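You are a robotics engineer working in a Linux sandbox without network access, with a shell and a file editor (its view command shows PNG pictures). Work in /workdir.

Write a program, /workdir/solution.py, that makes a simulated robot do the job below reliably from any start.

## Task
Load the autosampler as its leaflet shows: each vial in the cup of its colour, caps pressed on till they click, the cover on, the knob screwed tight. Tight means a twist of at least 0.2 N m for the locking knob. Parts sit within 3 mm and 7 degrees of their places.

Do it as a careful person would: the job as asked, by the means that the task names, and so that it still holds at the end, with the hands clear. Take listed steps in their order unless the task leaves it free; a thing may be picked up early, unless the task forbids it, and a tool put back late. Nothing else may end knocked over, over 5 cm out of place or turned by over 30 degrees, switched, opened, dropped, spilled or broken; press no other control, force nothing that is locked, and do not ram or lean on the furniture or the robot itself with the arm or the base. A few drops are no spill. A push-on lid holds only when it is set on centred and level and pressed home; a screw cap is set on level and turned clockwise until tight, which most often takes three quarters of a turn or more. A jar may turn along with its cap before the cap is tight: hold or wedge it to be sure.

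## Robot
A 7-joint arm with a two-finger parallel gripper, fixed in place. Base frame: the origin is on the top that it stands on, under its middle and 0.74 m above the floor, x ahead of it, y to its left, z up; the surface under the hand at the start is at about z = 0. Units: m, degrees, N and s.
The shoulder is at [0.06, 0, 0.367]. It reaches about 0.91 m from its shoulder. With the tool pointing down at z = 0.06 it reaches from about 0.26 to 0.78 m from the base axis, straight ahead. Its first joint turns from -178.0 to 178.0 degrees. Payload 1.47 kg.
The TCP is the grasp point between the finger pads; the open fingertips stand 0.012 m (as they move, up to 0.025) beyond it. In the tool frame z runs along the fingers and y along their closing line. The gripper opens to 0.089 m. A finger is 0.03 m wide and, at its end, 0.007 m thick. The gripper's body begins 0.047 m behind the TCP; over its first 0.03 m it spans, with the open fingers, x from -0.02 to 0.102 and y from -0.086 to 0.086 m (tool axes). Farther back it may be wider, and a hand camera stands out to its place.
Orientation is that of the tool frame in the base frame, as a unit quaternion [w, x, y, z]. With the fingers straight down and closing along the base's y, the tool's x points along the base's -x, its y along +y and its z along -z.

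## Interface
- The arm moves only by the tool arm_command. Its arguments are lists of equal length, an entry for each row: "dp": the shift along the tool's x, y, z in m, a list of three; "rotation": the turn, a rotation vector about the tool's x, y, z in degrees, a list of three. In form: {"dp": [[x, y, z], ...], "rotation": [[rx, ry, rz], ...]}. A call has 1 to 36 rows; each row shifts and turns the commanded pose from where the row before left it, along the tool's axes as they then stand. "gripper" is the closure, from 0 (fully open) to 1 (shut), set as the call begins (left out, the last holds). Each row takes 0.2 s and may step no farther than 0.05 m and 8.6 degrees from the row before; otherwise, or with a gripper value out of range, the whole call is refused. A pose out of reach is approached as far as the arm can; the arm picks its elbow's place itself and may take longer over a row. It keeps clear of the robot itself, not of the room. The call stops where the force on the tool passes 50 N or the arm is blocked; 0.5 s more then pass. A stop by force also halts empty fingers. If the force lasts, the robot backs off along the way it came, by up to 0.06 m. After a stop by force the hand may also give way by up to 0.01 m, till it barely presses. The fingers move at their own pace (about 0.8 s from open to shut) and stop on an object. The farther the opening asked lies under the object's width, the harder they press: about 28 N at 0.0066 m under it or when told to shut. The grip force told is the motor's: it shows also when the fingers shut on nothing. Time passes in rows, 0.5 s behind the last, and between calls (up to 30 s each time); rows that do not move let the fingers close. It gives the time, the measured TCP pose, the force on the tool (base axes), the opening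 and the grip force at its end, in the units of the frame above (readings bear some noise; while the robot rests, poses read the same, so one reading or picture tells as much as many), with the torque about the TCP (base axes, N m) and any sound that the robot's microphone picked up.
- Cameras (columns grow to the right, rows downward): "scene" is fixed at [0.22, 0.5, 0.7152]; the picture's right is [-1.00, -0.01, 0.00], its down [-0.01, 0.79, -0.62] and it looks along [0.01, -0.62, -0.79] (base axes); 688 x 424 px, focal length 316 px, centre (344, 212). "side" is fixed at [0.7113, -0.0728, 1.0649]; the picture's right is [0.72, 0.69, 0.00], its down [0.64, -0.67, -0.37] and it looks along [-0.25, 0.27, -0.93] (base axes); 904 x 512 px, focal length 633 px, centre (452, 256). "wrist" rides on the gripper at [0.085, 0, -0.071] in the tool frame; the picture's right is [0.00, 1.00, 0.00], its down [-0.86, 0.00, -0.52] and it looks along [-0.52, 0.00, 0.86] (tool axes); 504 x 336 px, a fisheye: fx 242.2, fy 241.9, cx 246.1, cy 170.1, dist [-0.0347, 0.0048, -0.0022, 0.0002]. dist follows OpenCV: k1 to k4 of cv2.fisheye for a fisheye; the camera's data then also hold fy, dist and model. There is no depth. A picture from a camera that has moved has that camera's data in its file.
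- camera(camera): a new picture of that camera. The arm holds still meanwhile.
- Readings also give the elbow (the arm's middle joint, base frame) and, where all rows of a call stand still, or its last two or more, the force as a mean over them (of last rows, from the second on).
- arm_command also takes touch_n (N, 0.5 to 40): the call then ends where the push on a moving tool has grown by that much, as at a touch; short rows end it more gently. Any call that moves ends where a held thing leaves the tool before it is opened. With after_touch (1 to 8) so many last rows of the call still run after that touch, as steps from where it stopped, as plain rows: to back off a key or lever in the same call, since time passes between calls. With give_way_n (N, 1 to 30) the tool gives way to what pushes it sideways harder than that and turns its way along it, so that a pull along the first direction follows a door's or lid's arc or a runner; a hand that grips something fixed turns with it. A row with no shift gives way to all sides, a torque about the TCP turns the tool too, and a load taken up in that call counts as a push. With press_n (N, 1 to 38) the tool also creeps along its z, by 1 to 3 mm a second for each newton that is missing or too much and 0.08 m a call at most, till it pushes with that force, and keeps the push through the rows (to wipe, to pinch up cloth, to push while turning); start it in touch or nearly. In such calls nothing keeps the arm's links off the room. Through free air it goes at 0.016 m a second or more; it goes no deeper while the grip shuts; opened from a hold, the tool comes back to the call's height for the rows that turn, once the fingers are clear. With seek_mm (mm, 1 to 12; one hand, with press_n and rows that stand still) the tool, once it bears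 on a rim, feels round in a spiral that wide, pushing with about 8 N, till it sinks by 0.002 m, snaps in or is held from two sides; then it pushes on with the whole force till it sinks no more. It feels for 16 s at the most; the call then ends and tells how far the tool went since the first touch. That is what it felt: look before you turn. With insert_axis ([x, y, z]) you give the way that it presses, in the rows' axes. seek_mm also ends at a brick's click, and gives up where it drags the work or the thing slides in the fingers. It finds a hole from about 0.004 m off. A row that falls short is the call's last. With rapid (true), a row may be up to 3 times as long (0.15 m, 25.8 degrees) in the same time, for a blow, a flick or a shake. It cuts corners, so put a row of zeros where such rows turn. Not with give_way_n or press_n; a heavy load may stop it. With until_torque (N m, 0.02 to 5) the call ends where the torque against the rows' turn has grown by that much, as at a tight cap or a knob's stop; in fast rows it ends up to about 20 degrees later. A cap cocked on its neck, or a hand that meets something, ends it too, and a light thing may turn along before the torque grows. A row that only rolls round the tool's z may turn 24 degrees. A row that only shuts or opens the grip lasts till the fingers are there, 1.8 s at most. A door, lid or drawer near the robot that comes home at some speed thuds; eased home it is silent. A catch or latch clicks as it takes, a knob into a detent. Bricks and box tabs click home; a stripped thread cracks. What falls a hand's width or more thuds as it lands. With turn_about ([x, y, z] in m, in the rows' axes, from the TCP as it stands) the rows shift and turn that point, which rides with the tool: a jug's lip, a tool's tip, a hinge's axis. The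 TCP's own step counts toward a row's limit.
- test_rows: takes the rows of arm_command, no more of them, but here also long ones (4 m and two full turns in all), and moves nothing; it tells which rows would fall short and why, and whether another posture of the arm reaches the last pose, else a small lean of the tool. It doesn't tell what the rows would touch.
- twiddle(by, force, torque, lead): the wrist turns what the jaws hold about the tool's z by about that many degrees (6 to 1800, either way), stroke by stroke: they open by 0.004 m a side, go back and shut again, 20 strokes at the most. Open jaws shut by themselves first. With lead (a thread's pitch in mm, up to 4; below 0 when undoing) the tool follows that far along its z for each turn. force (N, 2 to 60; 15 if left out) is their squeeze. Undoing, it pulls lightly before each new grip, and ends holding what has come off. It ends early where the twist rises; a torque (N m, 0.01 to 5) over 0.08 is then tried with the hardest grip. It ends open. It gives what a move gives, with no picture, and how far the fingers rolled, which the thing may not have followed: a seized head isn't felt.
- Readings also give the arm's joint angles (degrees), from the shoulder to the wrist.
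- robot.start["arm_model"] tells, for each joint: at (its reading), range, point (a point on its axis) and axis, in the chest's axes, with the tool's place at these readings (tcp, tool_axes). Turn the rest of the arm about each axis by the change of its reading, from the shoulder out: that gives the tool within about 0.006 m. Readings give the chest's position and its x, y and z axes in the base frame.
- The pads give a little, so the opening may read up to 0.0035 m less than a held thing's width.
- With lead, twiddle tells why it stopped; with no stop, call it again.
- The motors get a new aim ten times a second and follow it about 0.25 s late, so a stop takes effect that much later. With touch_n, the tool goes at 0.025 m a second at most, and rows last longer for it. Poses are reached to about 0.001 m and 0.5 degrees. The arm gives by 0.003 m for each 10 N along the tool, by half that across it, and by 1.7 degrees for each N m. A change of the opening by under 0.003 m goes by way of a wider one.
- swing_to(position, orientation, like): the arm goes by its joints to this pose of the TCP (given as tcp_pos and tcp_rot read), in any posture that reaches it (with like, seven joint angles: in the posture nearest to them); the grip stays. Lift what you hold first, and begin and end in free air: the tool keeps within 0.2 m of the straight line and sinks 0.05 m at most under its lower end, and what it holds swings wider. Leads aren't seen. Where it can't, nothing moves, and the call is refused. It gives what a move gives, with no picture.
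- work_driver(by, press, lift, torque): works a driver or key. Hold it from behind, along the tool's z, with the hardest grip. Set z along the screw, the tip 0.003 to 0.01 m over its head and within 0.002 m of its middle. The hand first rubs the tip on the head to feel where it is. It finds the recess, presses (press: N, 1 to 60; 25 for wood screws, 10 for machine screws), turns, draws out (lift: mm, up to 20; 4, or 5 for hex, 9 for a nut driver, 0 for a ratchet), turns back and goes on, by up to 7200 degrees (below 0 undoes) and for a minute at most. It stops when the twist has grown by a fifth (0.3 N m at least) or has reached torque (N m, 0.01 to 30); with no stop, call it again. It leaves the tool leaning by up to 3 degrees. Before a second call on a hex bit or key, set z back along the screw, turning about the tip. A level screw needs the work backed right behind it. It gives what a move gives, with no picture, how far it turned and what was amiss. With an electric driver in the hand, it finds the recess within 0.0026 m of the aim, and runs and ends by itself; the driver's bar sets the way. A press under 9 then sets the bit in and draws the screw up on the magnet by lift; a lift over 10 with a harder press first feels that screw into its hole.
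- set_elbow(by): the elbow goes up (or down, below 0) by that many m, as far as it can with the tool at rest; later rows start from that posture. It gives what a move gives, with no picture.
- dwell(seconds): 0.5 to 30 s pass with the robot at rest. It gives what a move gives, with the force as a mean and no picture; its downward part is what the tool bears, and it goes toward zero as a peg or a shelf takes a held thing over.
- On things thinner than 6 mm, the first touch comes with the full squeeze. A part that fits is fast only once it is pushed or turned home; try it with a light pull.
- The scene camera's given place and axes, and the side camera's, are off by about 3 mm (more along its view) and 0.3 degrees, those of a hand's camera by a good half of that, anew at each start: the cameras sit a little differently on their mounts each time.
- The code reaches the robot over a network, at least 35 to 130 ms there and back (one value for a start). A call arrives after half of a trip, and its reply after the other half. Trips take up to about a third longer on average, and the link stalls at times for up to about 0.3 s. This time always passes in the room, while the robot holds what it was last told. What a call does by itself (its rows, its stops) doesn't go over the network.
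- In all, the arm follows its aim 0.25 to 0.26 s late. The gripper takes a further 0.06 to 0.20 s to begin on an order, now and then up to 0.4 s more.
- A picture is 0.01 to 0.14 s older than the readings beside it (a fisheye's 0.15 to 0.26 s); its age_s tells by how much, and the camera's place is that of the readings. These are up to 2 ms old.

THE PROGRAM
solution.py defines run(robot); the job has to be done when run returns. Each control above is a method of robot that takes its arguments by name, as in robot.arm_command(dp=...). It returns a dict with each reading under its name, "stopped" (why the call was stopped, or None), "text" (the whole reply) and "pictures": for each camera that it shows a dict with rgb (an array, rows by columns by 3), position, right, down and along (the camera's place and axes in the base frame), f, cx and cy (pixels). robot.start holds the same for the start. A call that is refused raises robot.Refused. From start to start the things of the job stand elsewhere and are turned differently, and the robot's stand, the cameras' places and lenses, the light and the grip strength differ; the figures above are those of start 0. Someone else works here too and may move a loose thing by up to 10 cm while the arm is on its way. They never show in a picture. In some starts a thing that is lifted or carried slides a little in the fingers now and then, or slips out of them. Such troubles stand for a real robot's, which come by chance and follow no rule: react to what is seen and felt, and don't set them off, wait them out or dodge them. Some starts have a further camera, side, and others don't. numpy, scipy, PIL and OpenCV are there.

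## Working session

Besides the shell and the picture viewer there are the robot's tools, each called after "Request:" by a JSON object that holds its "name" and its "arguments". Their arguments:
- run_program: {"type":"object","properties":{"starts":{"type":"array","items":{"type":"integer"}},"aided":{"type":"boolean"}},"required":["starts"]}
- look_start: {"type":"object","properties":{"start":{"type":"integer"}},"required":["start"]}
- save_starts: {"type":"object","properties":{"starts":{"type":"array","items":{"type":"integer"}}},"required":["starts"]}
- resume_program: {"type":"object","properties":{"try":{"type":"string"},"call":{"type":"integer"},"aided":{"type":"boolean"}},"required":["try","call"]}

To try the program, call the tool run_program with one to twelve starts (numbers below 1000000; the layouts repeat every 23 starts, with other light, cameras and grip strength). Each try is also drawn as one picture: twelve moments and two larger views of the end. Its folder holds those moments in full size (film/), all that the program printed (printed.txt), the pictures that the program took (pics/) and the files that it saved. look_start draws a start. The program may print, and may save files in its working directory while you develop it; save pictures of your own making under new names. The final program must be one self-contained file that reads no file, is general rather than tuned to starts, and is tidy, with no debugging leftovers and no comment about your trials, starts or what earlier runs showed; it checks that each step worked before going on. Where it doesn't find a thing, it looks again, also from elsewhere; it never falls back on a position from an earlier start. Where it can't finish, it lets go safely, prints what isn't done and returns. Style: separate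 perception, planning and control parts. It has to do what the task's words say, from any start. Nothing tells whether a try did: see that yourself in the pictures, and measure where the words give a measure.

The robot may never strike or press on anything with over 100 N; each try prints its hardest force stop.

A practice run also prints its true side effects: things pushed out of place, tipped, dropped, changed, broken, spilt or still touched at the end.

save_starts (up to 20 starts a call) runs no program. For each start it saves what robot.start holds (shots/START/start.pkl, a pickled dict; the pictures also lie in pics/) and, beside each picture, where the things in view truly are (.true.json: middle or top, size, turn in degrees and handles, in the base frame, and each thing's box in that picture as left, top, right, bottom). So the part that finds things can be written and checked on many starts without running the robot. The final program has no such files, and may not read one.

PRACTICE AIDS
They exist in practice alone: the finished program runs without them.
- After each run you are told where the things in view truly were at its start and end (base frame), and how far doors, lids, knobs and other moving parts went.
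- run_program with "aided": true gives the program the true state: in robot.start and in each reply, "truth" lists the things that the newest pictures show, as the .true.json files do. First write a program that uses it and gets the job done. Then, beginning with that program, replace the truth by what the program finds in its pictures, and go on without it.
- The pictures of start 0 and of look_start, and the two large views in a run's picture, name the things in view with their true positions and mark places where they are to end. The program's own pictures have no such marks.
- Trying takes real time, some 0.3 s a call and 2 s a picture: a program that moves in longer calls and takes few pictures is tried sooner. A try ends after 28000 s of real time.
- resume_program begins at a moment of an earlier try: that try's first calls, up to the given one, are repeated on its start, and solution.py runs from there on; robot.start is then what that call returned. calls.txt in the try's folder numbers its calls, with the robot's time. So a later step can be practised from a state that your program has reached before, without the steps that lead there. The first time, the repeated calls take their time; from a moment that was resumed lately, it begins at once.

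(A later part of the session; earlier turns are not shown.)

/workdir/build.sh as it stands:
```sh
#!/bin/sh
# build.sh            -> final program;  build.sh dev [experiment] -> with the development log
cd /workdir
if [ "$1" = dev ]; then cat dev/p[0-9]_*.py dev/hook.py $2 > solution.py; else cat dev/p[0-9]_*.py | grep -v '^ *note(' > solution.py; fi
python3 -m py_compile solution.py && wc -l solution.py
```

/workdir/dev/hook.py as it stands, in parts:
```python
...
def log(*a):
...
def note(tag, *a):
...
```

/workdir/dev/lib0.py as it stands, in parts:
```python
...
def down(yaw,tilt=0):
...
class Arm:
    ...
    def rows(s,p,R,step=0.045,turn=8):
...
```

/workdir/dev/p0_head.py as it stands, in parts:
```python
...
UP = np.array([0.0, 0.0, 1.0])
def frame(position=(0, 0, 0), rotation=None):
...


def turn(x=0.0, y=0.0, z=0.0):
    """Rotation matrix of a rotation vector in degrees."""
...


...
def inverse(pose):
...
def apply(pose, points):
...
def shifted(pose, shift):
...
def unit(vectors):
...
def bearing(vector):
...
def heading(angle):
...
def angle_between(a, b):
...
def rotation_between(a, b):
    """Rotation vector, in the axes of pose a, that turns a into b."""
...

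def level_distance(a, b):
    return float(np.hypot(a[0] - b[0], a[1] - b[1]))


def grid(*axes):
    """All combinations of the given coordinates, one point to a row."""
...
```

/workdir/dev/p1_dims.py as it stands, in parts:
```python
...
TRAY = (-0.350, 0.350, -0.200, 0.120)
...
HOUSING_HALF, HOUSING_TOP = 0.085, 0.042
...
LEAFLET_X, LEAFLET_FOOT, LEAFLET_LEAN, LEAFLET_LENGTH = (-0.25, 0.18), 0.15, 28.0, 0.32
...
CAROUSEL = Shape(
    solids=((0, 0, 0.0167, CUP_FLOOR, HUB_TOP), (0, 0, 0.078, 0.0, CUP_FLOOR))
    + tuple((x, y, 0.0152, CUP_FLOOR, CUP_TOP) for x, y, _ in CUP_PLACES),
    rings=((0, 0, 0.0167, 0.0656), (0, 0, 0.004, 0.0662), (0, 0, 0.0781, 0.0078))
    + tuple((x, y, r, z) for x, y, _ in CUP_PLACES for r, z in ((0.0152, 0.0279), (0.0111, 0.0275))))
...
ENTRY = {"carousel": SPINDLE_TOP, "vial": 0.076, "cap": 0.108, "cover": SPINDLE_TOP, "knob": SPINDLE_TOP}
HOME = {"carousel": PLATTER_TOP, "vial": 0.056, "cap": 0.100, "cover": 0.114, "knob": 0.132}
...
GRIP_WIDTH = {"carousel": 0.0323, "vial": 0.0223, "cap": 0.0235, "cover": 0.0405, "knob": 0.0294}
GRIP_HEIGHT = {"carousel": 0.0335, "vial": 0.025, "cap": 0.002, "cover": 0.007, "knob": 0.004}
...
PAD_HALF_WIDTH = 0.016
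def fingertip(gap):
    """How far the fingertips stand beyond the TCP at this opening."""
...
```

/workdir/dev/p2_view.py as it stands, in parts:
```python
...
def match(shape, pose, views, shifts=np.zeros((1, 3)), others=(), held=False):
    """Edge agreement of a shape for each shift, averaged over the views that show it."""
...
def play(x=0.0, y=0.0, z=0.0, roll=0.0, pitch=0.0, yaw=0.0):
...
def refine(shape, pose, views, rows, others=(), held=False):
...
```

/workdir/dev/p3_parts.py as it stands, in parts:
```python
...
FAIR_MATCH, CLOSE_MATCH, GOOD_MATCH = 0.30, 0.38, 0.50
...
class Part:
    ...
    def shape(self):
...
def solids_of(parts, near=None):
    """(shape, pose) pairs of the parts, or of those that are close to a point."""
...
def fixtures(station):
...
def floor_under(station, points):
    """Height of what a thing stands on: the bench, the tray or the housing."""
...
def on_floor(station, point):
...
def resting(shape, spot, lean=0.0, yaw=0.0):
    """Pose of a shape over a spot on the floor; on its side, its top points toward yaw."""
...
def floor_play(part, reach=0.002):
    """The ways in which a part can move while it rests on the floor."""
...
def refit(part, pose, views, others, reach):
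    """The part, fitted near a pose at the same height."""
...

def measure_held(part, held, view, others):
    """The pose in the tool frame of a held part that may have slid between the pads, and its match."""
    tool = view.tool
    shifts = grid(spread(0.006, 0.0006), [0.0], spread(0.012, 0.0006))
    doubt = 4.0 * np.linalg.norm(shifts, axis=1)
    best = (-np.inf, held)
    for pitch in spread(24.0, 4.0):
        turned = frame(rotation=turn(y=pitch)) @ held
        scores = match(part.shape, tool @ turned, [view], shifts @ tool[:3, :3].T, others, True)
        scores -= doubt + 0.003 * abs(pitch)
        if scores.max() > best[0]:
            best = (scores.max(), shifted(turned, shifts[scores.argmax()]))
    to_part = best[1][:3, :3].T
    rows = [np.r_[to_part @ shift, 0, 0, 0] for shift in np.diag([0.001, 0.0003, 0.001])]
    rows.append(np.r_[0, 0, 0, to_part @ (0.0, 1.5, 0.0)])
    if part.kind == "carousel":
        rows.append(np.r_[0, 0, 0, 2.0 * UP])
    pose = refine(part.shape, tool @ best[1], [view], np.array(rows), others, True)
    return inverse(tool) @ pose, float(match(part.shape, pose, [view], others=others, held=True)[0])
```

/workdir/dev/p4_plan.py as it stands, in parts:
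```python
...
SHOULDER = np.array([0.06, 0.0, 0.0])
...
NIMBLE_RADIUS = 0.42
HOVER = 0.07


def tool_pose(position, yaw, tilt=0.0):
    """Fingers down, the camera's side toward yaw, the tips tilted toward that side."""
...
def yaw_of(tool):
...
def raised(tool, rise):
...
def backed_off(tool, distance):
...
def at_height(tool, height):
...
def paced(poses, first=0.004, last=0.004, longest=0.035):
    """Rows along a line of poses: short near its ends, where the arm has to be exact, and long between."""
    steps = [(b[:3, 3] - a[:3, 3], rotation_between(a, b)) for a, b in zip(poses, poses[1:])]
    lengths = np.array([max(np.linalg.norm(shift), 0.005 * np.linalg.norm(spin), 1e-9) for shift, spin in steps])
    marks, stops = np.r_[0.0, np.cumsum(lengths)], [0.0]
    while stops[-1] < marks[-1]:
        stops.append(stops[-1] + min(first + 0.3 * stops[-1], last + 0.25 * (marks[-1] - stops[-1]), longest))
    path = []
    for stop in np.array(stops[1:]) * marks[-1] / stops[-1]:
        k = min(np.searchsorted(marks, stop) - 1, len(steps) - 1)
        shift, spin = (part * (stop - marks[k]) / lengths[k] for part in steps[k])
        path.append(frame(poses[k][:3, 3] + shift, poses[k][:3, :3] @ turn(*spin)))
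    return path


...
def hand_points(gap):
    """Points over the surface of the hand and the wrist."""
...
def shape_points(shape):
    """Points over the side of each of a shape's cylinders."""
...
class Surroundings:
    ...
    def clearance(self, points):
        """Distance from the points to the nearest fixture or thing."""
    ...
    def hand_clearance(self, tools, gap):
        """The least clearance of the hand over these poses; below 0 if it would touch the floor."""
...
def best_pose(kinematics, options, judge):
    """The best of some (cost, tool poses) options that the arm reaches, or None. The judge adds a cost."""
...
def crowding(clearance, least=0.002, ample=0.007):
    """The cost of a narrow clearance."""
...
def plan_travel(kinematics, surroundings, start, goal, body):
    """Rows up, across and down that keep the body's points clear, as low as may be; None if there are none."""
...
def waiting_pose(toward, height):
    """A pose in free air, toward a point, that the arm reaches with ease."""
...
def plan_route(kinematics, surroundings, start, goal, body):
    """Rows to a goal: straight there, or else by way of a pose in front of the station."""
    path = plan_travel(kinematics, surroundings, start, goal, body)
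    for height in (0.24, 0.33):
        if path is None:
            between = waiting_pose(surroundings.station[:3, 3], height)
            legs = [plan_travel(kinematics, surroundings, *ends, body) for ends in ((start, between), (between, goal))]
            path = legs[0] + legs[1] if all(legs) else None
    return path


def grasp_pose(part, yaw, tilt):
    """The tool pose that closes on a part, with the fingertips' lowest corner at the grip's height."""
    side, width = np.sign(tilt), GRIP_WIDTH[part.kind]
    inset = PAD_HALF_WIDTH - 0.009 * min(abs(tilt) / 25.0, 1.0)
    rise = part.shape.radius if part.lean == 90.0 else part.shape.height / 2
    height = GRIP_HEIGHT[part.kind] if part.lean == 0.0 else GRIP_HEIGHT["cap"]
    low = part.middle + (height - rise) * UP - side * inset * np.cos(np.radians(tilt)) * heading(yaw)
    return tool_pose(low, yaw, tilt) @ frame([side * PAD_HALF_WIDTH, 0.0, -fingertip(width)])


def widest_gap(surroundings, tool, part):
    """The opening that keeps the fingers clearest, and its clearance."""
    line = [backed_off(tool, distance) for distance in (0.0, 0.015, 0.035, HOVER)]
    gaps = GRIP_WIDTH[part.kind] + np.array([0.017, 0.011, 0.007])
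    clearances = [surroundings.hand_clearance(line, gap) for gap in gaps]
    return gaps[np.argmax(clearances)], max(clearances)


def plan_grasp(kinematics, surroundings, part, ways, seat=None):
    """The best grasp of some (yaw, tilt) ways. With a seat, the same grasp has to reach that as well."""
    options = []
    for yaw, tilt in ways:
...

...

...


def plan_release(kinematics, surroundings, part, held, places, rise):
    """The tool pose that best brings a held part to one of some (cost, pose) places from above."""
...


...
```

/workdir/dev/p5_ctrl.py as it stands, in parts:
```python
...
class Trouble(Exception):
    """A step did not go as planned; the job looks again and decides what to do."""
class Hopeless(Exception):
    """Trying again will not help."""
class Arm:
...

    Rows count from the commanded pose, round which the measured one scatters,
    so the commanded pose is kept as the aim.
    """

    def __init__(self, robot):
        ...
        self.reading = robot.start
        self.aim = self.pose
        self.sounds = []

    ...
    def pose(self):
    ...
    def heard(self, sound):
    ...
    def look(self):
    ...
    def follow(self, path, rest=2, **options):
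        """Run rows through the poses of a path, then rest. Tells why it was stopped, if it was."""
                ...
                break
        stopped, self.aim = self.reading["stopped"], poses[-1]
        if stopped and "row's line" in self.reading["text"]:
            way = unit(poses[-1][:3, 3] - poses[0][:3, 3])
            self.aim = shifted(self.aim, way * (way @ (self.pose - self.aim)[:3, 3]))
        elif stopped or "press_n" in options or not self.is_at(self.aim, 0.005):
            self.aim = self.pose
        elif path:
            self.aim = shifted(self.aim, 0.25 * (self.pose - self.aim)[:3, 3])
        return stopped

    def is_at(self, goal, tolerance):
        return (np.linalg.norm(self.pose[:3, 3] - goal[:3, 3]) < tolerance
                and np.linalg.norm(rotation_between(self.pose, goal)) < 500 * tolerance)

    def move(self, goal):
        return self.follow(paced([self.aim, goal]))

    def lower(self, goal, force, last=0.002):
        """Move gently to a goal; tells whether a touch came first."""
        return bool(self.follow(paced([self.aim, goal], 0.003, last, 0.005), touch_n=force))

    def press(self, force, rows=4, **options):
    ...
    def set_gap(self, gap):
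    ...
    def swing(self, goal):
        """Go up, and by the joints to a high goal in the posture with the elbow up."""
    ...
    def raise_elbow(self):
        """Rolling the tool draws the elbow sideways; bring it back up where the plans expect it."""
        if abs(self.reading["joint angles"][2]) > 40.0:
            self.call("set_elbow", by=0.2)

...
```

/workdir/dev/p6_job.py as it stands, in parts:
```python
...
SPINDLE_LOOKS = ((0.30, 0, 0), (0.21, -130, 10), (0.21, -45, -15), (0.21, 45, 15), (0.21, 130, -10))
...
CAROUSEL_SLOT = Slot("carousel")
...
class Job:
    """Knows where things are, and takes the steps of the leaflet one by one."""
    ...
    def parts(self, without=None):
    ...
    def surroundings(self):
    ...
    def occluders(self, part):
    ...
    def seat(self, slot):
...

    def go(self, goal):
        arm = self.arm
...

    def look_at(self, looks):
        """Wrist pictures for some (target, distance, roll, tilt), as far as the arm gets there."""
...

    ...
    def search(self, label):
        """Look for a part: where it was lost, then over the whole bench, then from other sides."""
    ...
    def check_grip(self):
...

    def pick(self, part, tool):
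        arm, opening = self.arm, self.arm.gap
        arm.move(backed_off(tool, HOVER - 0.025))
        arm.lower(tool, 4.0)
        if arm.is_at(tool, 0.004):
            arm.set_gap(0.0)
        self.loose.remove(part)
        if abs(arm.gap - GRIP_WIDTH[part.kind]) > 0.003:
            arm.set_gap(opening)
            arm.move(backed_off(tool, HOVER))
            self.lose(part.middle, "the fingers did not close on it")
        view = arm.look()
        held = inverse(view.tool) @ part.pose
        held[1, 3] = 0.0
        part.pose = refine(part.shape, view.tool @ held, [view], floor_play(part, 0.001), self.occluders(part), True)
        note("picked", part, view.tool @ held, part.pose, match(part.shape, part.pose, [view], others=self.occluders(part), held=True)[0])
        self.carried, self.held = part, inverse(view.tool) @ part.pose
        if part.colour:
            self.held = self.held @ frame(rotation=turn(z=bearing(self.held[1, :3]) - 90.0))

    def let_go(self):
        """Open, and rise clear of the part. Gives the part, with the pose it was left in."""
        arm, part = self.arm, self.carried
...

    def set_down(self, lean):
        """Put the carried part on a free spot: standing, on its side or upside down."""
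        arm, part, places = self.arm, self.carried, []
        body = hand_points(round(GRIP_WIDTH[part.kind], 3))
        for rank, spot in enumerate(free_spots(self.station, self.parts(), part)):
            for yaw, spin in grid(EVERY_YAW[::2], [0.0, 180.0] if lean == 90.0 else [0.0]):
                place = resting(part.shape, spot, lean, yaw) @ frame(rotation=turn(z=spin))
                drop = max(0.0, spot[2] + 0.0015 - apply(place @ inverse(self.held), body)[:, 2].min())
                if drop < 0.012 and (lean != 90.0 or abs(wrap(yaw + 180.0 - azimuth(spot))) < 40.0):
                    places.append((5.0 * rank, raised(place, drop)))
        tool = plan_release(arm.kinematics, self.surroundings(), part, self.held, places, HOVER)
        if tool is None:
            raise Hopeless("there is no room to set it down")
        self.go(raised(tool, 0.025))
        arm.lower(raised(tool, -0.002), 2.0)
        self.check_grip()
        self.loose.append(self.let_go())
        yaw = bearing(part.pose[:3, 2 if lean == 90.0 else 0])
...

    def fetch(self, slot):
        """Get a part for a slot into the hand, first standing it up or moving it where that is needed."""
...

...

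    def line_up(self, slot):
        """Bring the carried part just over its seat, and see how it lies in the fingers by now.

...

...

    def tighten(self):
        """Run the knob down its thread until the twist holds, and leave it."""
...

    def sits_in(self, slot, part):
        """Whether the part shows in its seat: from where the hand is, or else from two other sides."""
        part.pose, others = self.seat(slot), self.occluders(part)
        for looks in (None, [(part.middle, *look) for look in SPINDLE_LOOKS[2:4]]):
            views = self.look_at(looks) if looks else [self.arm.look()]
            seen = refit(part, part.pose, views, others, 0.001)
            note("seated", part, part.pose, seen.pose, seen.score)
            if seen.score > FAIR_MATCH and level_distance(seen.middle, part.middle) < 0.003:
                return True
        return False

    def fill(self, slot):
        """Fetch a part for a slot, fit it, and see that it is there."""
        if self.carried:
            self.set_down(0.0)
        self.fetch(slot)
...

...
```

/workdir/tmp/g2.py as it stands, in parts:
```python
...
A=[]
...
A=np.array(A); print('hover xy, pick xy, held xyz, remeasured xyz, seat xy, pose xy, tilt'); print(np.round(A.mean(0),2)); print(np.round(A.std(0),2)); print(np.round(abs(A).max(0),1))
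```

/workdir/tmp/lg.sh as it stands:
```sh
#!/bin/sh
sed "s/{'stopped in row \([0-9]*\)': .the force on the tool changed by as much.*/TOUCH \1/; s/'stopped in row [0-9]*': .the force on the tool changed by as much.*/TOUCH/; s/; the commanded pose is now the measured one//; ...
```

View /workdir/tmp/m1.png

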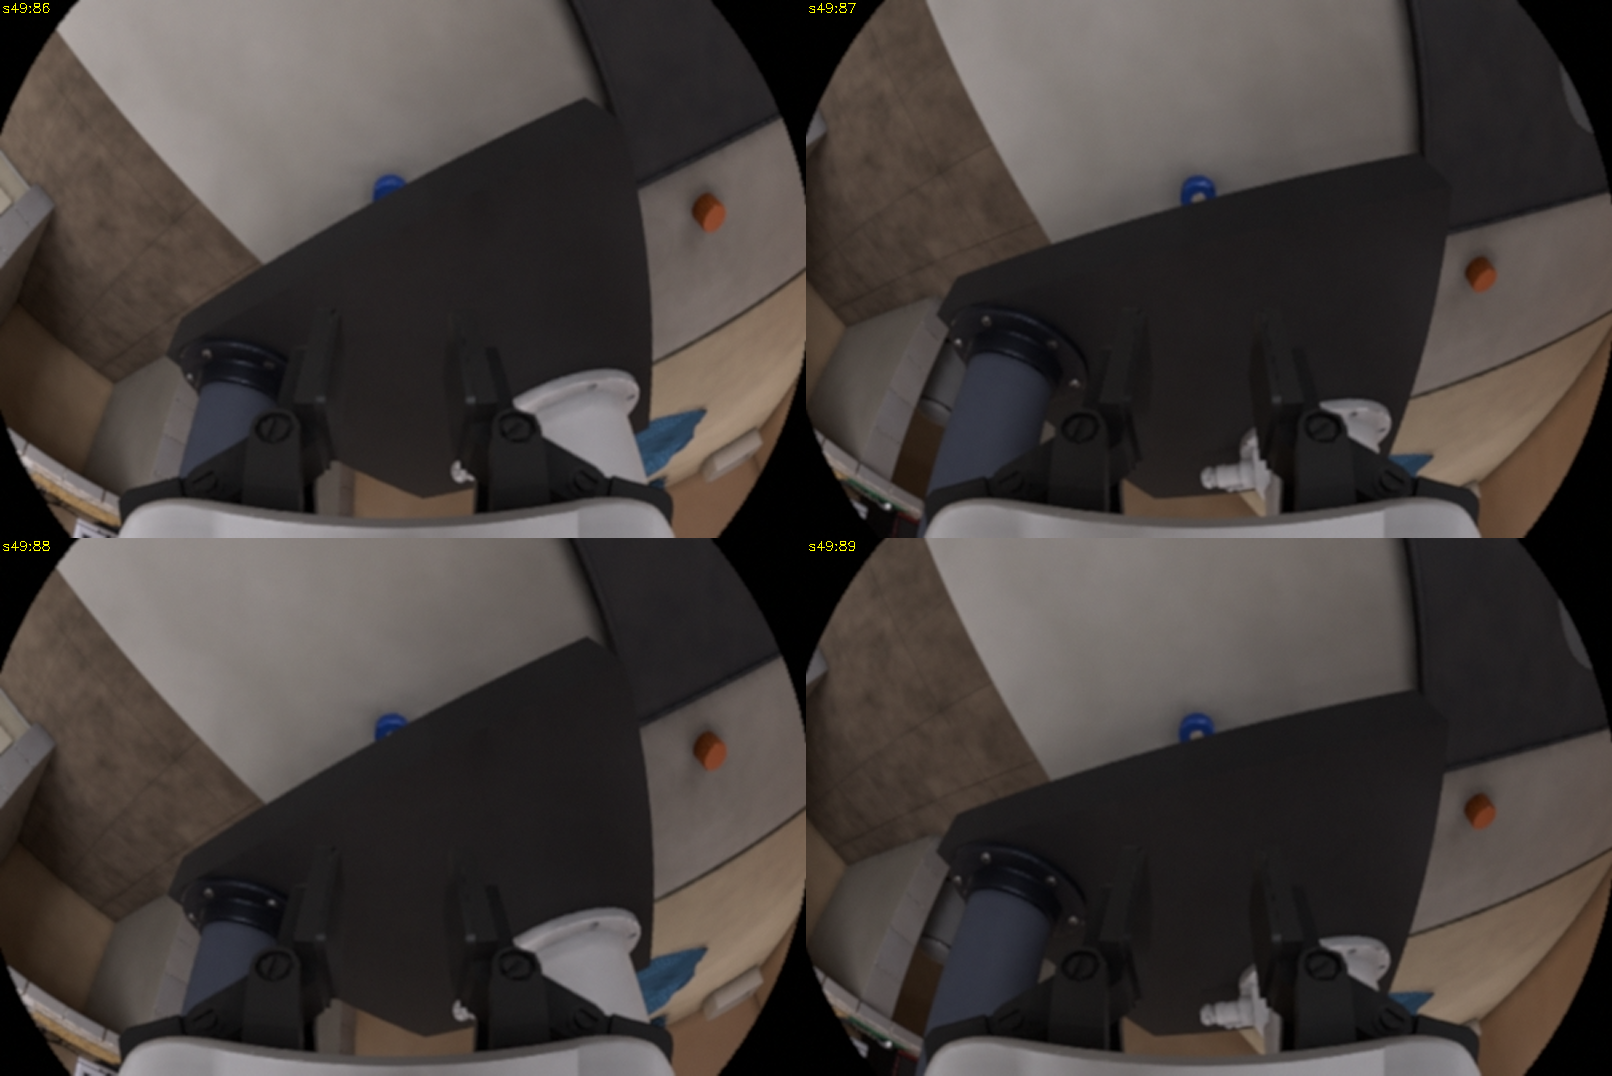

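```bash
cd /workdir; cat >> tmp/g2.py <<'EOF'
for w in (0,0.25,0.5,0.75,1):
    e=A[:,4]+A[:,10]-(1-w)*(A[:,2]-A[:,0]); print('weight on pick fit',w,np.round([e.mean(),e.std(),abs(e).max()],2))
e=A[:,5]+A[:,11]; print('y',np.round([e.mean(),e.std(),abs(e).max()],2))
e=A[:,7]+A[:,10]; print('remeasured',np.round([e.mean(),e.std(),abs(e).max()],2))
EOF
python3 tmp/g2.py runs/021_start* | tail -7; python3 - <<'EOF'
import glob,re,numpy as np
for f in sorted(glob.glob('/workdir/runs/021_start*/log.txt')):
    ls=open(f).read().split('\n')
    for i,l in enumerate(ls):
        if l.startswith('held') and float(l.split()[-1])>float(ls[i+1].split()[-1])+0.12: print(f[-10:-8],l[5:],ls[i+1])
import collections
S=collections.defaultdict(list)
for f in sorted(glob.glob('/workdir/runs/021_start*/log.txt')):
    ls=open(f).read().split('\n')
    for i,l in enumerate(ls):
        if l.startswith('picked'):
            m=re.search(r'-> \[(.*?)\] r(\S+) t(\S+)',ls[i-2]); p=np.array(m.group(1).split(),float); a=np.arctan2(p[1],p[0]-60)+np.radians(float(m.group(2)))
            d=np.array(re.search(r' d \[(.*?)\]',l).group(1).split(),float)
            if abs(float(m.group(3)))<3: S[l.split(' was')[0].split()[-1]].append((d[0]*np.cos(a)+d[1]*np.sin(a),-d[0]*np.sin(a)+d[1]*np.cos(a)))
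for k,v in S.items(): print(k,len(v),np.round(np.mean(v,0),2),np.round(np.std(v,0),2),np.round(abs(np.array(v)).max(0),1))
EOF
```

```text
weight on pick fit 0 [0.11 0.61 1.46]
weight on pick fit 0.25 [0.23 0.57 1.48]
weight on pick fit 0.5 [0.35 0.55 1.49]
weight on pick fit 0.75 [0.47 0.55 1.51]
weight on pick fit 1 [0.58 0.58 1.7 ]
y [-0.2   0.6   1.42]
remeasured [1.   1.22 4.55]
47 red cap was [-1.4  0.3 27.3] d [-2.7 -0.  -0.9] rot [  0.  -20.1  -0. ] score 0.64   before 0.38
48 carousel was [ 0.3  0.2 58. ] d [-0.3  0.3  3.7] rot [ 0.  -0.4  0.3] score 0.72   before 0.37
52 white cap was [ 1.2  0.5 27. ] d [-9.   0.1  4.5] rot [  0.  -20.5   0. ] score 0.69   before 0.3
52 white cap was [-7.8  0.6 31.5] d [ 5.1 -0.3 -4.2] rot [-0.  1.  0.] score 0.72   before 0.54
52 red cap was [-0.7 -0.3 29.2] d [ 0.6  0.3 -3.6] rot [-0.  -0.2  0. ] score 0.53   before 0.21
54 blue cap was [-1.2  0.2 27.1] d [-4.4  0.1  0.7] rot [ -0.  -25.1  -0. ] score 0.77   before 0.41
62 carousel was [-15.3   0.4  60.4] d [-2.2 -0.2  6.6] rot [ 0.1 -0.9 -0.2] score 0.71   before 0.36
62 blue cap was [ 2.7  0.3 25.6] d [-3.2  0.1 -2.7] rot [ 0.  -4.4  0. ] score 0.43   before 0.05
62 red cap was [-1.4  0.3 26.9] d [-1.3  0.1  0.2] rot [ 0.  -0.3 -0. ] score 0.59   before 0.44
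67 white cap was [-2.5 -0.2 29. ] d [ 0.4  0.1 -5.9] rot [ 0.  -4.9  0. ] score 0.59   before 0.19
carousel 7 [-0.14 -0.24] [0.16 0.2 ] [0.3 0.5]
vial 88 [-0.48 -0.3 ] [0.24 0.18] [1.2 0.8]
cap 114 [-0.5  -0.26] [0.46 0.13] [1.8 0.5]
cover 7 [-0.01 -0.24] [0.19 0.1 ] [0.4 0.4]
knob 7 [-0.03 -0.2 ] [0.23 0.14] [0.3 0.4]
```

```bash
cd /workdir; mkdir -p old; cp -r dev old/dev_021; python3 - <<'EOF'
import re
def sub(path, old, new, count=1):
    s=open(path).read()
    assert s.count(old)>=1, (path, old)
    open(path,'w').write(s.replace(old,new,count))

# ---- geometry
sub('dev/p0_head.py','''def level_distance(a, b):''','''def between(a, b, share):
    """The pose that lies this share of the way from a to b."""
    return frame(a[:3, 3] + share * (b - a)[:3, 3], a[:3, :3] @ turn(*share * rotation_between(a, b)))


def level_distance(a, b):''')

# ---- planning
sub('dev/p4_plan.py','''    steps = [(b[:3, 3] - a[:3, 3], rotation_between(a, b)) for a, b in zip(poses, poses[1:])]
    lengths = np.array([max(np.linalg.norm(shift), 0.005 * np.linalg.norm(spin), 1e-9) for shift, spin in steps])
''','''    lengths = [max(np.linalg.norm((b - a)[:3, 3]), 0.005 * np.linalg.norm(rotation_between(a, b)), 1e-9)
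               for a, b in zip(poses, poses[1:])]
''')
sub('dev/p4_plan.py','''        k = min(np.searchsorted(marks, stop) - 1, len(steps) - 1)
        shift, spin = (part * (stop - marks[k]) / lengths[k] for part in steps[k])
        path.append(frame(poses[k][:3, 3] + shift, poses[k][:3, :3] @ turn(*spin)))
''','''        k = min(np.searchsorted(marks, stop) - 1, len(lengths) - 1)
        path.append(between(poses[k], poses[k + 1], (stop - marks[k]) / lengths[k]))
''')
sub('dev/p4_plan.py','''HOVER = 0.07
''','''HOVER = 0.07
EVERY_YAW = np.arange(0.0, 360.0, 7.5)
RIGHTING_TILT = 52.0  # from here the hand can pitch a part by a right angle before its camera meets the floor
''')
sub('dev/p4_plan.py','''            between = waiting_pose(surroundings.station[:3, 3], height)
            legs = [plan_travel(kinematics, surroundings, *ends, body) for ends in ((start, between), (between, goal))]
''','''            stop = waiting_pose(surroundings.station[:3, 3], height)
            legs = [plan_travel(kinematics, surroundings, *ends, body) for ends in ((start, stop), (stop, goal))]
''')
s=open('dev/p4_plan.py').read()
a=s.index('def grasp_pose'); b=s.index('def plan_grasp')
s=s[:a]+'''def grasp_pose(part, yaw, tilt):
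    """The tool pose that closes on a part, with the fingertips' lowest corner at the grip's height."""
    side, width = np.sign(tilt), GRIP_WIDTH[part.kind]
    insets = (0.016, 0.008, 0.0035, 0.002) if part.colour else (0.016, 0.013, 0.006, 0.004)
    inset = np.interp(abs(tilt), (0.0, 7.5, 27.0, RIGHTING_TILT), insets)
    rise = part.shape.radius if part.lean == 90.0 else part.shape.height / 2
    height = GRIP_HEIGHT[part.kind] if part.lean == 0.0 else GRIP_HEIGHT["cap"]
    low = part.middle + (height - rise) * UP - side * inset * heading(yaw)
    return tool_pose(low, yaw, tilt) @ frame([side * PAD_HALF_WIDTH, 0.0, -fingertip(width)])


def widest_gap(surroundings, tool, part):
    """The widest opening with which the fingers come down and close about as freely as with any, and its clearance."""
    line = [backed_off(tool, distance) for distance in (0.0, 0.015, 0.035, HOVER)]
    gaps = GRIP_WIDTH[part.kind] + np.array([0.0, 0.007, 0.011, 0.017])
    clearances = np.minimum.accumulate([min(surroundings.hand_clearance(line, gap), 0.007) for gap in gaps])
    widest = np.flatnonzero(clearances > clearances[1] - 0.0005)[-1]
    return gaps[widest], clearances[widest]


'''+s[b:]
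a=s.index('def plan_release')
s=s[:a]+'''def plan_release(kinematics, surroundings, part, options):
    """The best of some (cost, tool poses) options to let go of a part, which is done in the first pose."""
    found = best_pose(kinematics, options, lambda tools: crowding(
        surroundings.hand_clearance(tools, GRIP_WIDTH[part.kind] + 0.010)))
    return found and found[0]


def free_spots(station, parts, part, reach, count=8):
    """Level spots, about so far from the shoulder, where there is room to set a part down; the handiest first."""
    local = grid(np.arange(-0.42, 0.43, 0.02), np.arange(-0.34, 0.11, 0.02), [0.0])
    x, y, _ = local.T
    from_lip = abs(np.maximum.reduce([TRAY[0] - x, x - TRAY[1], TRAY[2] - y, y - TRAY[3]]))
    spots = apply(station, local)
    spots[:, 2] = floor_under(station, spots)
    room = np.min([np.maximum(abs(x), abs(y)) - HOUSING_HALF - 0.02, LEAFLET_FOOT - 0.03 - y]
                  + [np.linalg.norm((spots - other.middle)[:, :2], axis=1) - other.shape.radius for other in parts], 0)
    room, radius = room - part.shape.radius, np.linalg.norm((spots - SHOULDER)[:, :2], axis=1)
    cost = (np.linalg.norm(spots - part.middle, axis=1) + 4.0 * np.maximum(0.06 - room, 0.0)
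            + 4.0 * np.maximum(abs(radius - reach) - 0.11, 0.0))
    cost[(from_lip < part.shape.radius + 0.025) | (room < 0.015)] = np.inf
    chosen = []
    while len(chosen) < count and np.isfinite(cost.min()):
        chosen.append(spots[cost.argmin()])
        cost[np.linalg.norm(spots - chosen[-1], axis=1) < 0.06] = np.inf
    return chosen


def plan_set_down(kinematics, surroundings, part, held, spot, lean):
    """The tool pose that leaves a held part on a spot, such that the next grasp can right it or take it level."""
    body, options = hand_points(round(GRIP_WIDTH[part.kind], 3)), []
    for yaw, spin in grid(EVERY_YAW[::2], [0.0, 180.0] if lean == 90.0 else [0.0]):
        placed = replace(part, pose=resting(part.shape, spot, lean, yaw) @ frame(rotation=turn(z=spin)))
        tool = placed.pose @ inverse(held)
        drop = max(0.0, spot[2] + 0.0015 - apply(tool, body)[:, 2].min())
        if drop < 0.016:
            again = grasp_pose(placed, yaw + 180.0 if lean == 90.0 else yaw_of(tool), RIGHTING_TILT if lean else 0.0)
            options.append((0.0, [raised(tool, drop), raised(tool, HOVER), again, backed_off(again, HOVER)]))
    return plan_release(kinematics, surroundings, part, options)


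'''
open('dev/p4_plan.py','w').write(s)

# ---- control
sub('dev/p5_ctrl.py','''    Rows count from the commanded pose, round which the measured one scatters,
    so the commanded pose is kept as the aim.
''','''    Rows count from the commanded pose. The measured one scatters round a point
    near it, the aim, which is tracked with a small Kalman filter.
''')
sub('dev/p5_ctrl.py','''        self.aim = self.pose
        self.sounds = []''','''        self.aim, self.doubt = self.pose, 1.0
        self.sounds = []''')
s=open('dev/p5_ctrl.py').read()
a=s.index('        stopped, self.aim = self.reading'); b=s.index('    def is_at')
s=s[:a]+'''        stopped, self.aim = self.reading["stopped"], poses[-1]
        if stopped and "row's line" in self.reading["text"]:
            way = unit(poses[-1][:3, 3] - poses[len(path) // 2][:3, 3])
            self.aim = shifted(self.aim, way * (way @ (self.pose - self.aim)[:3, 3]))
            self.correct_aim(0.03)
        elif stopped or "press_n" in options or not self.is_at(self.aim, 0.005):
            self.aim, self.doubt = self.pose, 2.0
        elif path:
            self.correct_aim(np.abs(rows[:, :3]).sum())
        return stopped

    def correct_aim(self, travel):
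        """Draw the aim toward the measured pose: the farther the tool has come, the more."""
        doubt = min(self.doubt + travel / 0.03, 4.0)
        self.doubt = doubt / (1.0 + doubt)
        self.aim = between(self.aim, self.pose, self.doubt)

'''+s[b:]
open('dev/p5_ctrl.py','w').write(s)
sub('dev/p5_ctrl.py','''    def lower(self, goal, force, last=0.002):
        """Move gently to a goal; tells whether a touch came first."""
        return bool(self.follow(paced([self.aim, goal], 0.003, last, 0.005), touch_n=force))
''','''    def lower(self, goal, force, row=0.005):
        """Move gently to a goal, or until a touch. Short rows keep the force from overshooting."""
        self.follow(paced([self.aim, goal], 0.003, 0.002, row), touch_n=force)
''')
sub('dev/p5_ctrl.py','''        if abs(self.reading["joint angles"][2]) > 40.0:''','''        if 40.0 < abs(self.reading["joint angles"][2]) < 140.0:''')
EOF
sh tmp/lg.sh runs/021_start68 330 | awk '/SLOT orange knob/{f=1} f' | tail -22
```

```text
hover orange knob was [ 181. -393.7 6. ] d [-0.2 0.1 0. ] rot [0. 0. 0.] score 0.87
 #364 767.0 n7 -> [ 181.1 -395. 80.5] r-2 t0.3 F [ 0.3 0.1 -0.1] g46.4/0 q3=12 
 #365 770.2 n13 {'touch_n': 4.0} -> [ 180.5 -394.2 35. ] r-2 t0.3 F [-0.1 0.1 0.2] g46.4/0 q3=7 
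 #366 771.9 n1 {'gripper': 1.0} -> [ 180.4 -394.3 35.6] r-2 t0.3 F [-0.4 -0.1 1.3] g29.5/21 q3=7 
 #367 picture 102 rerr [ 1. -0.1 0.1] pose-aim [-0.2 -0.9 0.5]
picked orange knob was [ 180.2 -393.7 6. ] d [-0.2 -0.4 -0. ] rot [ 0. -0. -0.] score 0.63
 #368 778.4 n28 -> [ 501.8 -324.6 181.1] r-1 t0.3 F [-0. -0.3 -0.2] g29.5/21 q3=29 
 #369 picture 103 rerr [1.1 0.3 0. ] pose-aim [ 0.3 0.4 -0.3]
held orange knob was [-0.7 0.3 29.3] d [-0.3 -0. 0.8] rot [0. 4.5 0. ] score 0.63
 before 0.58
 #370 779.7 n3 -> [ 502.1 -323.8 177.8] r-1 t0.3 F [ 0.1 -0.1 -0.1] g29.5/20 q3=29 
 #371 781.1 n8 {'touch_n': 3.0} -> [ 501.5 -324.9 168.7] r-1 t0.4 F [ 0.9 -2. -0.7] g29.5/21 q3=28 TOUCH 4
 #372 782.3 n3 -> [ 501.5 -324.9 168.7] r-1 t0.4 F [ 1.3 -2.1 -0.3] g29.5/21 q3=28 
 #373 844.4 twidd n0 {'by': 1800, 'torque': 0.3, 'lead': 1.25} -> [ 501. -324.8 164.8] r169 t0.3 F [-0.2 0.1 -0. ] g44.4/0 q3=-44 {'fingers rolled': 1090.0, 'strokes': 7}
 #374 845.6 n3 -> [ 501. -324.8 164.8] r169 t0.3 F [ 0.1 0.3 -0.4] g44.4/0 q3=-44 
 #375 905.5 twidd n0 {'by': 1800, 'torque': 0.3, 'lead': 1.25} -> [ 501.1 -324.8 161.9] r168 t-0.2 F [-0.2 0. 0. ] g44.4/0 q3=-46 {'fingers rolled': 900.0, 'strokes': 6}
 #376 906.6 n3 -> [ 501.4 -324.6 164. ] r168 t-0.2 F [-0.2 0.1 -0.2] g44.4/0 q3=-47 
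 #377 938.7 twidd n0 {'by': 1800, 'torque': 0.3, 'lead': 1.25} -> [ 501.5 -325.4 163.7] r-16 t0.3 F [-0.1 -0.3 0.2] g44.4/0 q3=-15 {'fingers rolled': 184.0, 'strokes': 4, 'stopped': 'the twist at the wrist rose to the torque asked for'}
 #378 941.2 n10 -> [ 501.5 -324.9 213.7] r-16 t0.3 F [ 0.2 0.2 -0.1] g44.4/0 q3=-16 
 #379 picture 104 rerr [ 1.1 0.1 -0.1] pose-aim [-0. 0.1 -0.1]
seated orange knob was [ 500.9 -324.5 132. ] d [ 0.3 -0.5 0. ] rot [0. 0. 0.] score 0.85
 #380 943.7 n9 -> [ 501. -325.4 253.6] r-16 t0.3 F [-0.2 0. -0.1] g44.4/0 q3=-17 
```

```bash
cd /workdir; for f in runs/02[01]_start*/log.txt; do echo -n "$f "; grep -o "'fingers rolled': [0-9.-]*" $f | awk '{s+=$3; printf "%s ", $3} END {print "=", s}'; done | grep -v "= $"; python3 - <<'EOF'
def sub(path, old, new, count=1):
    s=open(path).read()
    assert s.count(old)>=1, (path, old)
    open(path,'w').write(s.replace(old,new,count))
P='dev/p6_job.py'
sub(P,'''EVERY_YAW = np.arange(0.0, 360.0, 7.5)
RIGHTING_TILT = 52.0
ATTEMPTS = 8
# How far above home a part may stop and still count as entered.
SLACK = {"carousel": 0.0025, "vial": 0.0025, "cap": 0.0055, "cover": 0.0025, "knob": 0.009}
''','''ATTEMPTS = 10
# How far above home a part may stop and still count as entered.
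SLACK = {"carousel": 0.0025, "vial": 0.0025, "cap": 0.0028, "cover": 0.0025, "knob": 0.009}
''')
s=open(P).read()
a=s.index('    def go(self, goal)'); b=s.index('    def look_at')
s=s[:a]+'''    def route(self, goal):
        body = hand_points(round(self.arm.gap, 3))[::3]
        if self.carried:
            body = np.concatenate([body, apply(self.held, shape_points(self.carried.shape))])
        return plan_route(self.arm.kinematics, self.surroundings(), self.arm.aim, goal, body)

    def go(self, goal):
        arm = self.arm
        for fresh_start in (False, True):
            if fresh_start:
                arm.swing(waiting_pose(self.station[:3, 3], 0.33))
            arm.raise_elbow()
            arm.follow(self.route(goal) or [])
            self.check_grip()
            if arm.is_at(goal, 0.008):
                return
        raise Trouble("the arm does not get there")

'''+s[b:]
a=s.index('    def pick(self'); b=s.index('    def let_go')
s=s[:a]+'''    def pick(self, part, tool):
        """Close on a part, and see that it lies squarely between the pads."""
        arm, opening = self.arm, self.arm.gap
        arm.move(backed_off(tool, HOVER - 0.025))
        arm.lower(tool, 4.0)
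        if arm.is_at(tool, 0.004):
            if not arm.is_at(tool, 0.001):
                arm.lower(tool, 4.0)
            arm.set_gap(0.0)
        if -0.003 < arm.gap - GRIP_WIDTH[part.kind] < 0.0009:
            view = arm.look()
            held, score = check_held(part, view, self.occluders(part))
            note("picked", part, part.pose, view.tool @ held, score)
            if score > CLOSE_MATCH:
                self.loose.remove(part)
                self.carried, self.held = part, held
                return
        arm.set_gap(opening)
        arm.move(backed_off(tool, HOVER))
        raise Trouble("the fingers did not close squarely on it")

'''+s[b:]
a=s.index('    def set_down(self'); b=s.index('    def fetch(self')
s=s[:a]+'''    def set_down(self, lean):
        """Put the carried part on a free spot: standing, on its side or upside down."""
        arm, part = self.arm, self.carried
        for spot in free_spots(self.station, self.parts(), part, 0.65 if lean else 0.47):
            tool = plan_set_down(arm.kinematics, self.surroundings(), part, self.held, spot, lean)
            if tool is not None and self.route(raised(tool, 0.025)):
                break
        else:
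            raise Hopeless("there is no room to set it down")
        self.go(raised(tool, 0.025))
        arm.lower(raised(tool, -0.003), 2.0, 0.002)
        self.check_grip()
        self.loose.append(self.let_go())
        yaw = bearing(part.pose[:3, 2 if lean == 90.0 else 0])
        part.pose = resting(part.shape, on_floor(self.station, part.middle), lean, yaw)

'''+s[b:]
a=s.index('    def line_up(self'); b=s.index('    def tighten(self')
s=s[:a]+'''    def follow_carousel(self, view, part):
        """The carousel has a little play on its pin; see how it is turned by now."""
        carousel = self.fitted[CAROUSEL_SLOT]
        others = solids_of(self.parts(carousel) + [part]) + fixtures(self.station)
        carousel.pose = refine(CAROUSEL, carousel.pose, [view], play(0.0002, 0.0002, yaw=0.7), others)

    def follow_slide(self, view):
        """See whether the carried part has slid in the fingers. A small or slanted one needs a new grip then."""
        part, before = self.carried, self.held
        part.pose = view.tool @ before
        as_before = match(part.shape, part.pose, [view], others=self.occluders(part), held=True)[0]
        held, score = measure_held(part, before, view, self.occluders(part))
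        note("held", part, before, held, score)
        note("  before", round(as_before, 2))
        if score > as_before + 0.15:
            self.held = held
            far = np.linalg.norm((held - before)[:3, 3]) > 0.002 and part.kind in ("cap", "knob")
            if far or angle_between(held[:3, 2], before[:3, 2]) > 5.0:
                raise Trouble("it has slid in the fingers")

    def line_up(self, slot):
        """Bring the carried part just over its seat. Gives the tool's pose for when the part is home."""
        arm, part = self.arm, self.carried
        rise = ENTRY[slot.kind] - HOME[slot.kind] + 0.008
        tools = [self.seat(slot) @ frame(rotation=turn(z=yaw)) @ inverse(self.held)
                 for yaw in (EVERY_YAW if part.colour else [0.0])]
        tool = plan_release(arm.kinematics, self.surroundings(), part, [(0.0, [t, raised(t, rise)]) for t in tools])
        if tool is None:
            raise Trouble("the arm cannot bring it to its seat")
        spin = inverse(self.seat(slot)) @ tool @ self.held
        self.go(raised(tool, rise))
        view = arm.look()
        self.check_grip()
        self.follow_slide(view)
        if slot.cup >= 0:
            self.follow_carousel(view, part)
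        tool = self.seat(slot) @ spin @ inverse(self.held)
        arm.move(raised(tool, rise - 0.004))
        return tool

    def slide_home(self, slot, tool):
        """Lower the carried part, feeling for the hole if it lands on the rim. Tells whether it got in."""
        def entered():
            return arm.heard("snap") or arm.pose[2, 3] < tool[2, 3] + SLACK[slot.kind]

        arm, row = self.arm, 0.001 if slot.kind == "cap" else 0.0025
        arm.lower(raised(tool, -0.003), 3.0, row)
        if not entered():
            arm.lower(at_height(between(arm.aim, tool, 0.5), tool[2, 3] - 0.003), 6.0, row)
        if not entered():
            arm.press(8.0, rows=3, seek_mm=4.0, insert_axis=(arm.aim[:3, :3].T @ -UP).tolist())
        self.check_grip()
        return entered()

    def click_on(self, tool):
        """Press an entered cap straight down. Tells whether it was heard to snap on."""
        arm = self.arm
        for force in (8.0, 16.0):
            if not arm.heard("snap"):
                arm.lower(at_height(arm.aim, tool[2, 3] - 0.007), force, 0.001)
        self.check_grip()
        return arm.heard("snap")

    def insert(self, slot):
        arm = self.arm
        for _ in range(3):
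            arm.sounds.clear()
            tool = self.line_up(slot)
            if self.slide_home(slot, tool) and (slot.kind != "cap" or self.click_on(tool)):
                return
            note("RETRY", arm.sounds)
            arm.move(raised(tool, ENTRY[slot.kind] - HOME[slot.kind] + 0.008))
        raise Trouble("it does not go on")

'''+s[b:]
a=s.index('    def sits_in(self'); b=s.index('    def fill(self')
s=s[:a]+'''    def sits_in(self, slot, part):
        """Whether the part shows in its seat: from where the hand is, or else from two other sides."""
        part.pose = self.seat(slot)
        for looks in (None, [(part.middle, *look) for look in SPINDLE_LOOKS[2:4]]):
            views = self.look_at(looks) if looks else [self.arm.look()]
            if slot.cup >= 0 and views:
                self.follow_carousel(views[0], part)
                part.pose = self.seat(slot)
            seen = refit(part, part.pose, views, self.occluders(part), 0.002) if views else part
            note("seated", part, part.pose, seen.pose, seen.score)
            if views and seen.score > FAIR_MATCH and level_distance(seen.middle, part.middle) < 0.004:
                return True
        return False

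'''+s[b:]
open(P,'w').write(s)

sub('dev/p3_parts.py','''def measure_held(part, held, view, others):''','''def check_held(part, view, others):
    """The pose in the tool frame of a part that the fingers have just closed on, and its match.

    The pads centre it. A small part is better placed by the earlier look from above, unless it has moved.
    """
    held = inverse(view.tool) @ part.pose
    held[1, 3] = 0.0
    pose = refine(part.shape, view.tool @ held, [view], floor_play(part, 0.001), others, True)
    score = float(match(part.shape, pose, [view], others=others, held=True)[0])
    if not part.colour or part.lean == 90.0 or level_distance(pose[:3, 3], (view.tool @ held)[:3, 3]) > 0.002:
        held = inverse(view.tool) @ pose
    return held @ frame(rotation=turn(z=bearing(held[1, :3]) - 90.0)) if part.colour else held, score


def measure_held(part, held, view, others):''')
EOF
sh build.sh dev
```

```text
runs/020_start5/log.txt 1090.0 900.0 183.0 = 2173
runs/020_start7/log.txt 1090.0 900.0 191.0 = 2181
runs/021_start47/log.txt 1090.0 900.0 140.0 = 2130
runs/021_start52/log.txt 1090.0 900.0 135.0 = 2125
runs/021_start56/log.txt 1090.0 900.0 135.0 = 2125
runs/021_start58/log.txt 1100.0 900.0 135.0 = 2135
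runs/021_start62/log.txt 1090.0 900.0 234.0 = 2224
runs/021_start67/log.txt 1060.0 900.0 208.0 = 2168
runs/021_start68/log.txt 1090.0 900.0 184.0 = 2174
1782 solution.py
```

```bash
cd /workdir; cat > dev/e11.py <<'EOF'

# ---- stress test: my own drops and aiming errors
_rng = np.random.default_rng()
P_DROP = {"cap": 0.2, "knob": 0.6, "vial": 0.06, "cover": 0.15, "carousel": 0.0}
OFFSETS = (0.0, 0.0015, 0.0025, 0.0035)
_go, _line_up = Job.go, Job.line_up
_dropped = Counter()
def _go_dropping(self, goal):
    part = self.carried
    if part and not _dropped[id(part)] and _dropped[part.kind] < {"cap": 2}.get(part.kind, 1) and goal[2, 3] > 0.12 and level_distance(goal[:3, 3], self.station[:3, 3]) < 0.1:
        _dropped[id(part)] = 1
        if _rng.random() < P_DROP[part.kind]:
            path = self.route(goal) or []
            ks = [k for k, t in enumerate(path) if k > 4 and level_distance(t[:3, 3], self.station[:3, 3]) > 0.15 + part.shape.radius]
            if ks:
                k = _rng.choice(ks); _dropped[part.kind] += 1
                self.arm.follow(path[:k])
                if part.colour:
                    tilted = raised(self.arm.aim, 0.02) @ frame(rotation=turn(y=_rng.uniform(10, 45) * (-1 if level_distance(self.arm.aim[:3, 3], SHOULDER) < 0.42 else 1)))
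                    if self.surroundings().hand_clearance([tilted], 0.03) > 0.02: self.arm.move(tilted)
                log("INJECT DROP", part, np.round(self.arm.pose[:3, 3] * 1e3))
                self.arm.set_gap(GRIP_WIDTH[part.kind] + 0.02); self.arm.move(raised(self.arm.aim, 0.03)); self.arm.set_gap(0.0)
                self.check_grip()
    _go(self, goal)
_off = set()
def _line_up_off(self, slot):
    tool = _line_up(self, slot)
    if slot.kind == "cap" and slot not in _off:
        _off.add(slot)
        shift = _rng.choice(OFFSETS) * heading(_rng.uniform(0, 360))
        log("INJECT OFFSET", np.round(tool[:3, :3].T @ shift * 1e3, 1))
        tool = shifted(tool, shift)
        self.arm.move(raised(tool, 0.012))
    return tool
Job.go, Job.line_up = _go_dropping, _line_up_off
EOF
sh build.sh dev dev/e11.py
```

```text
1817 solution.py
```

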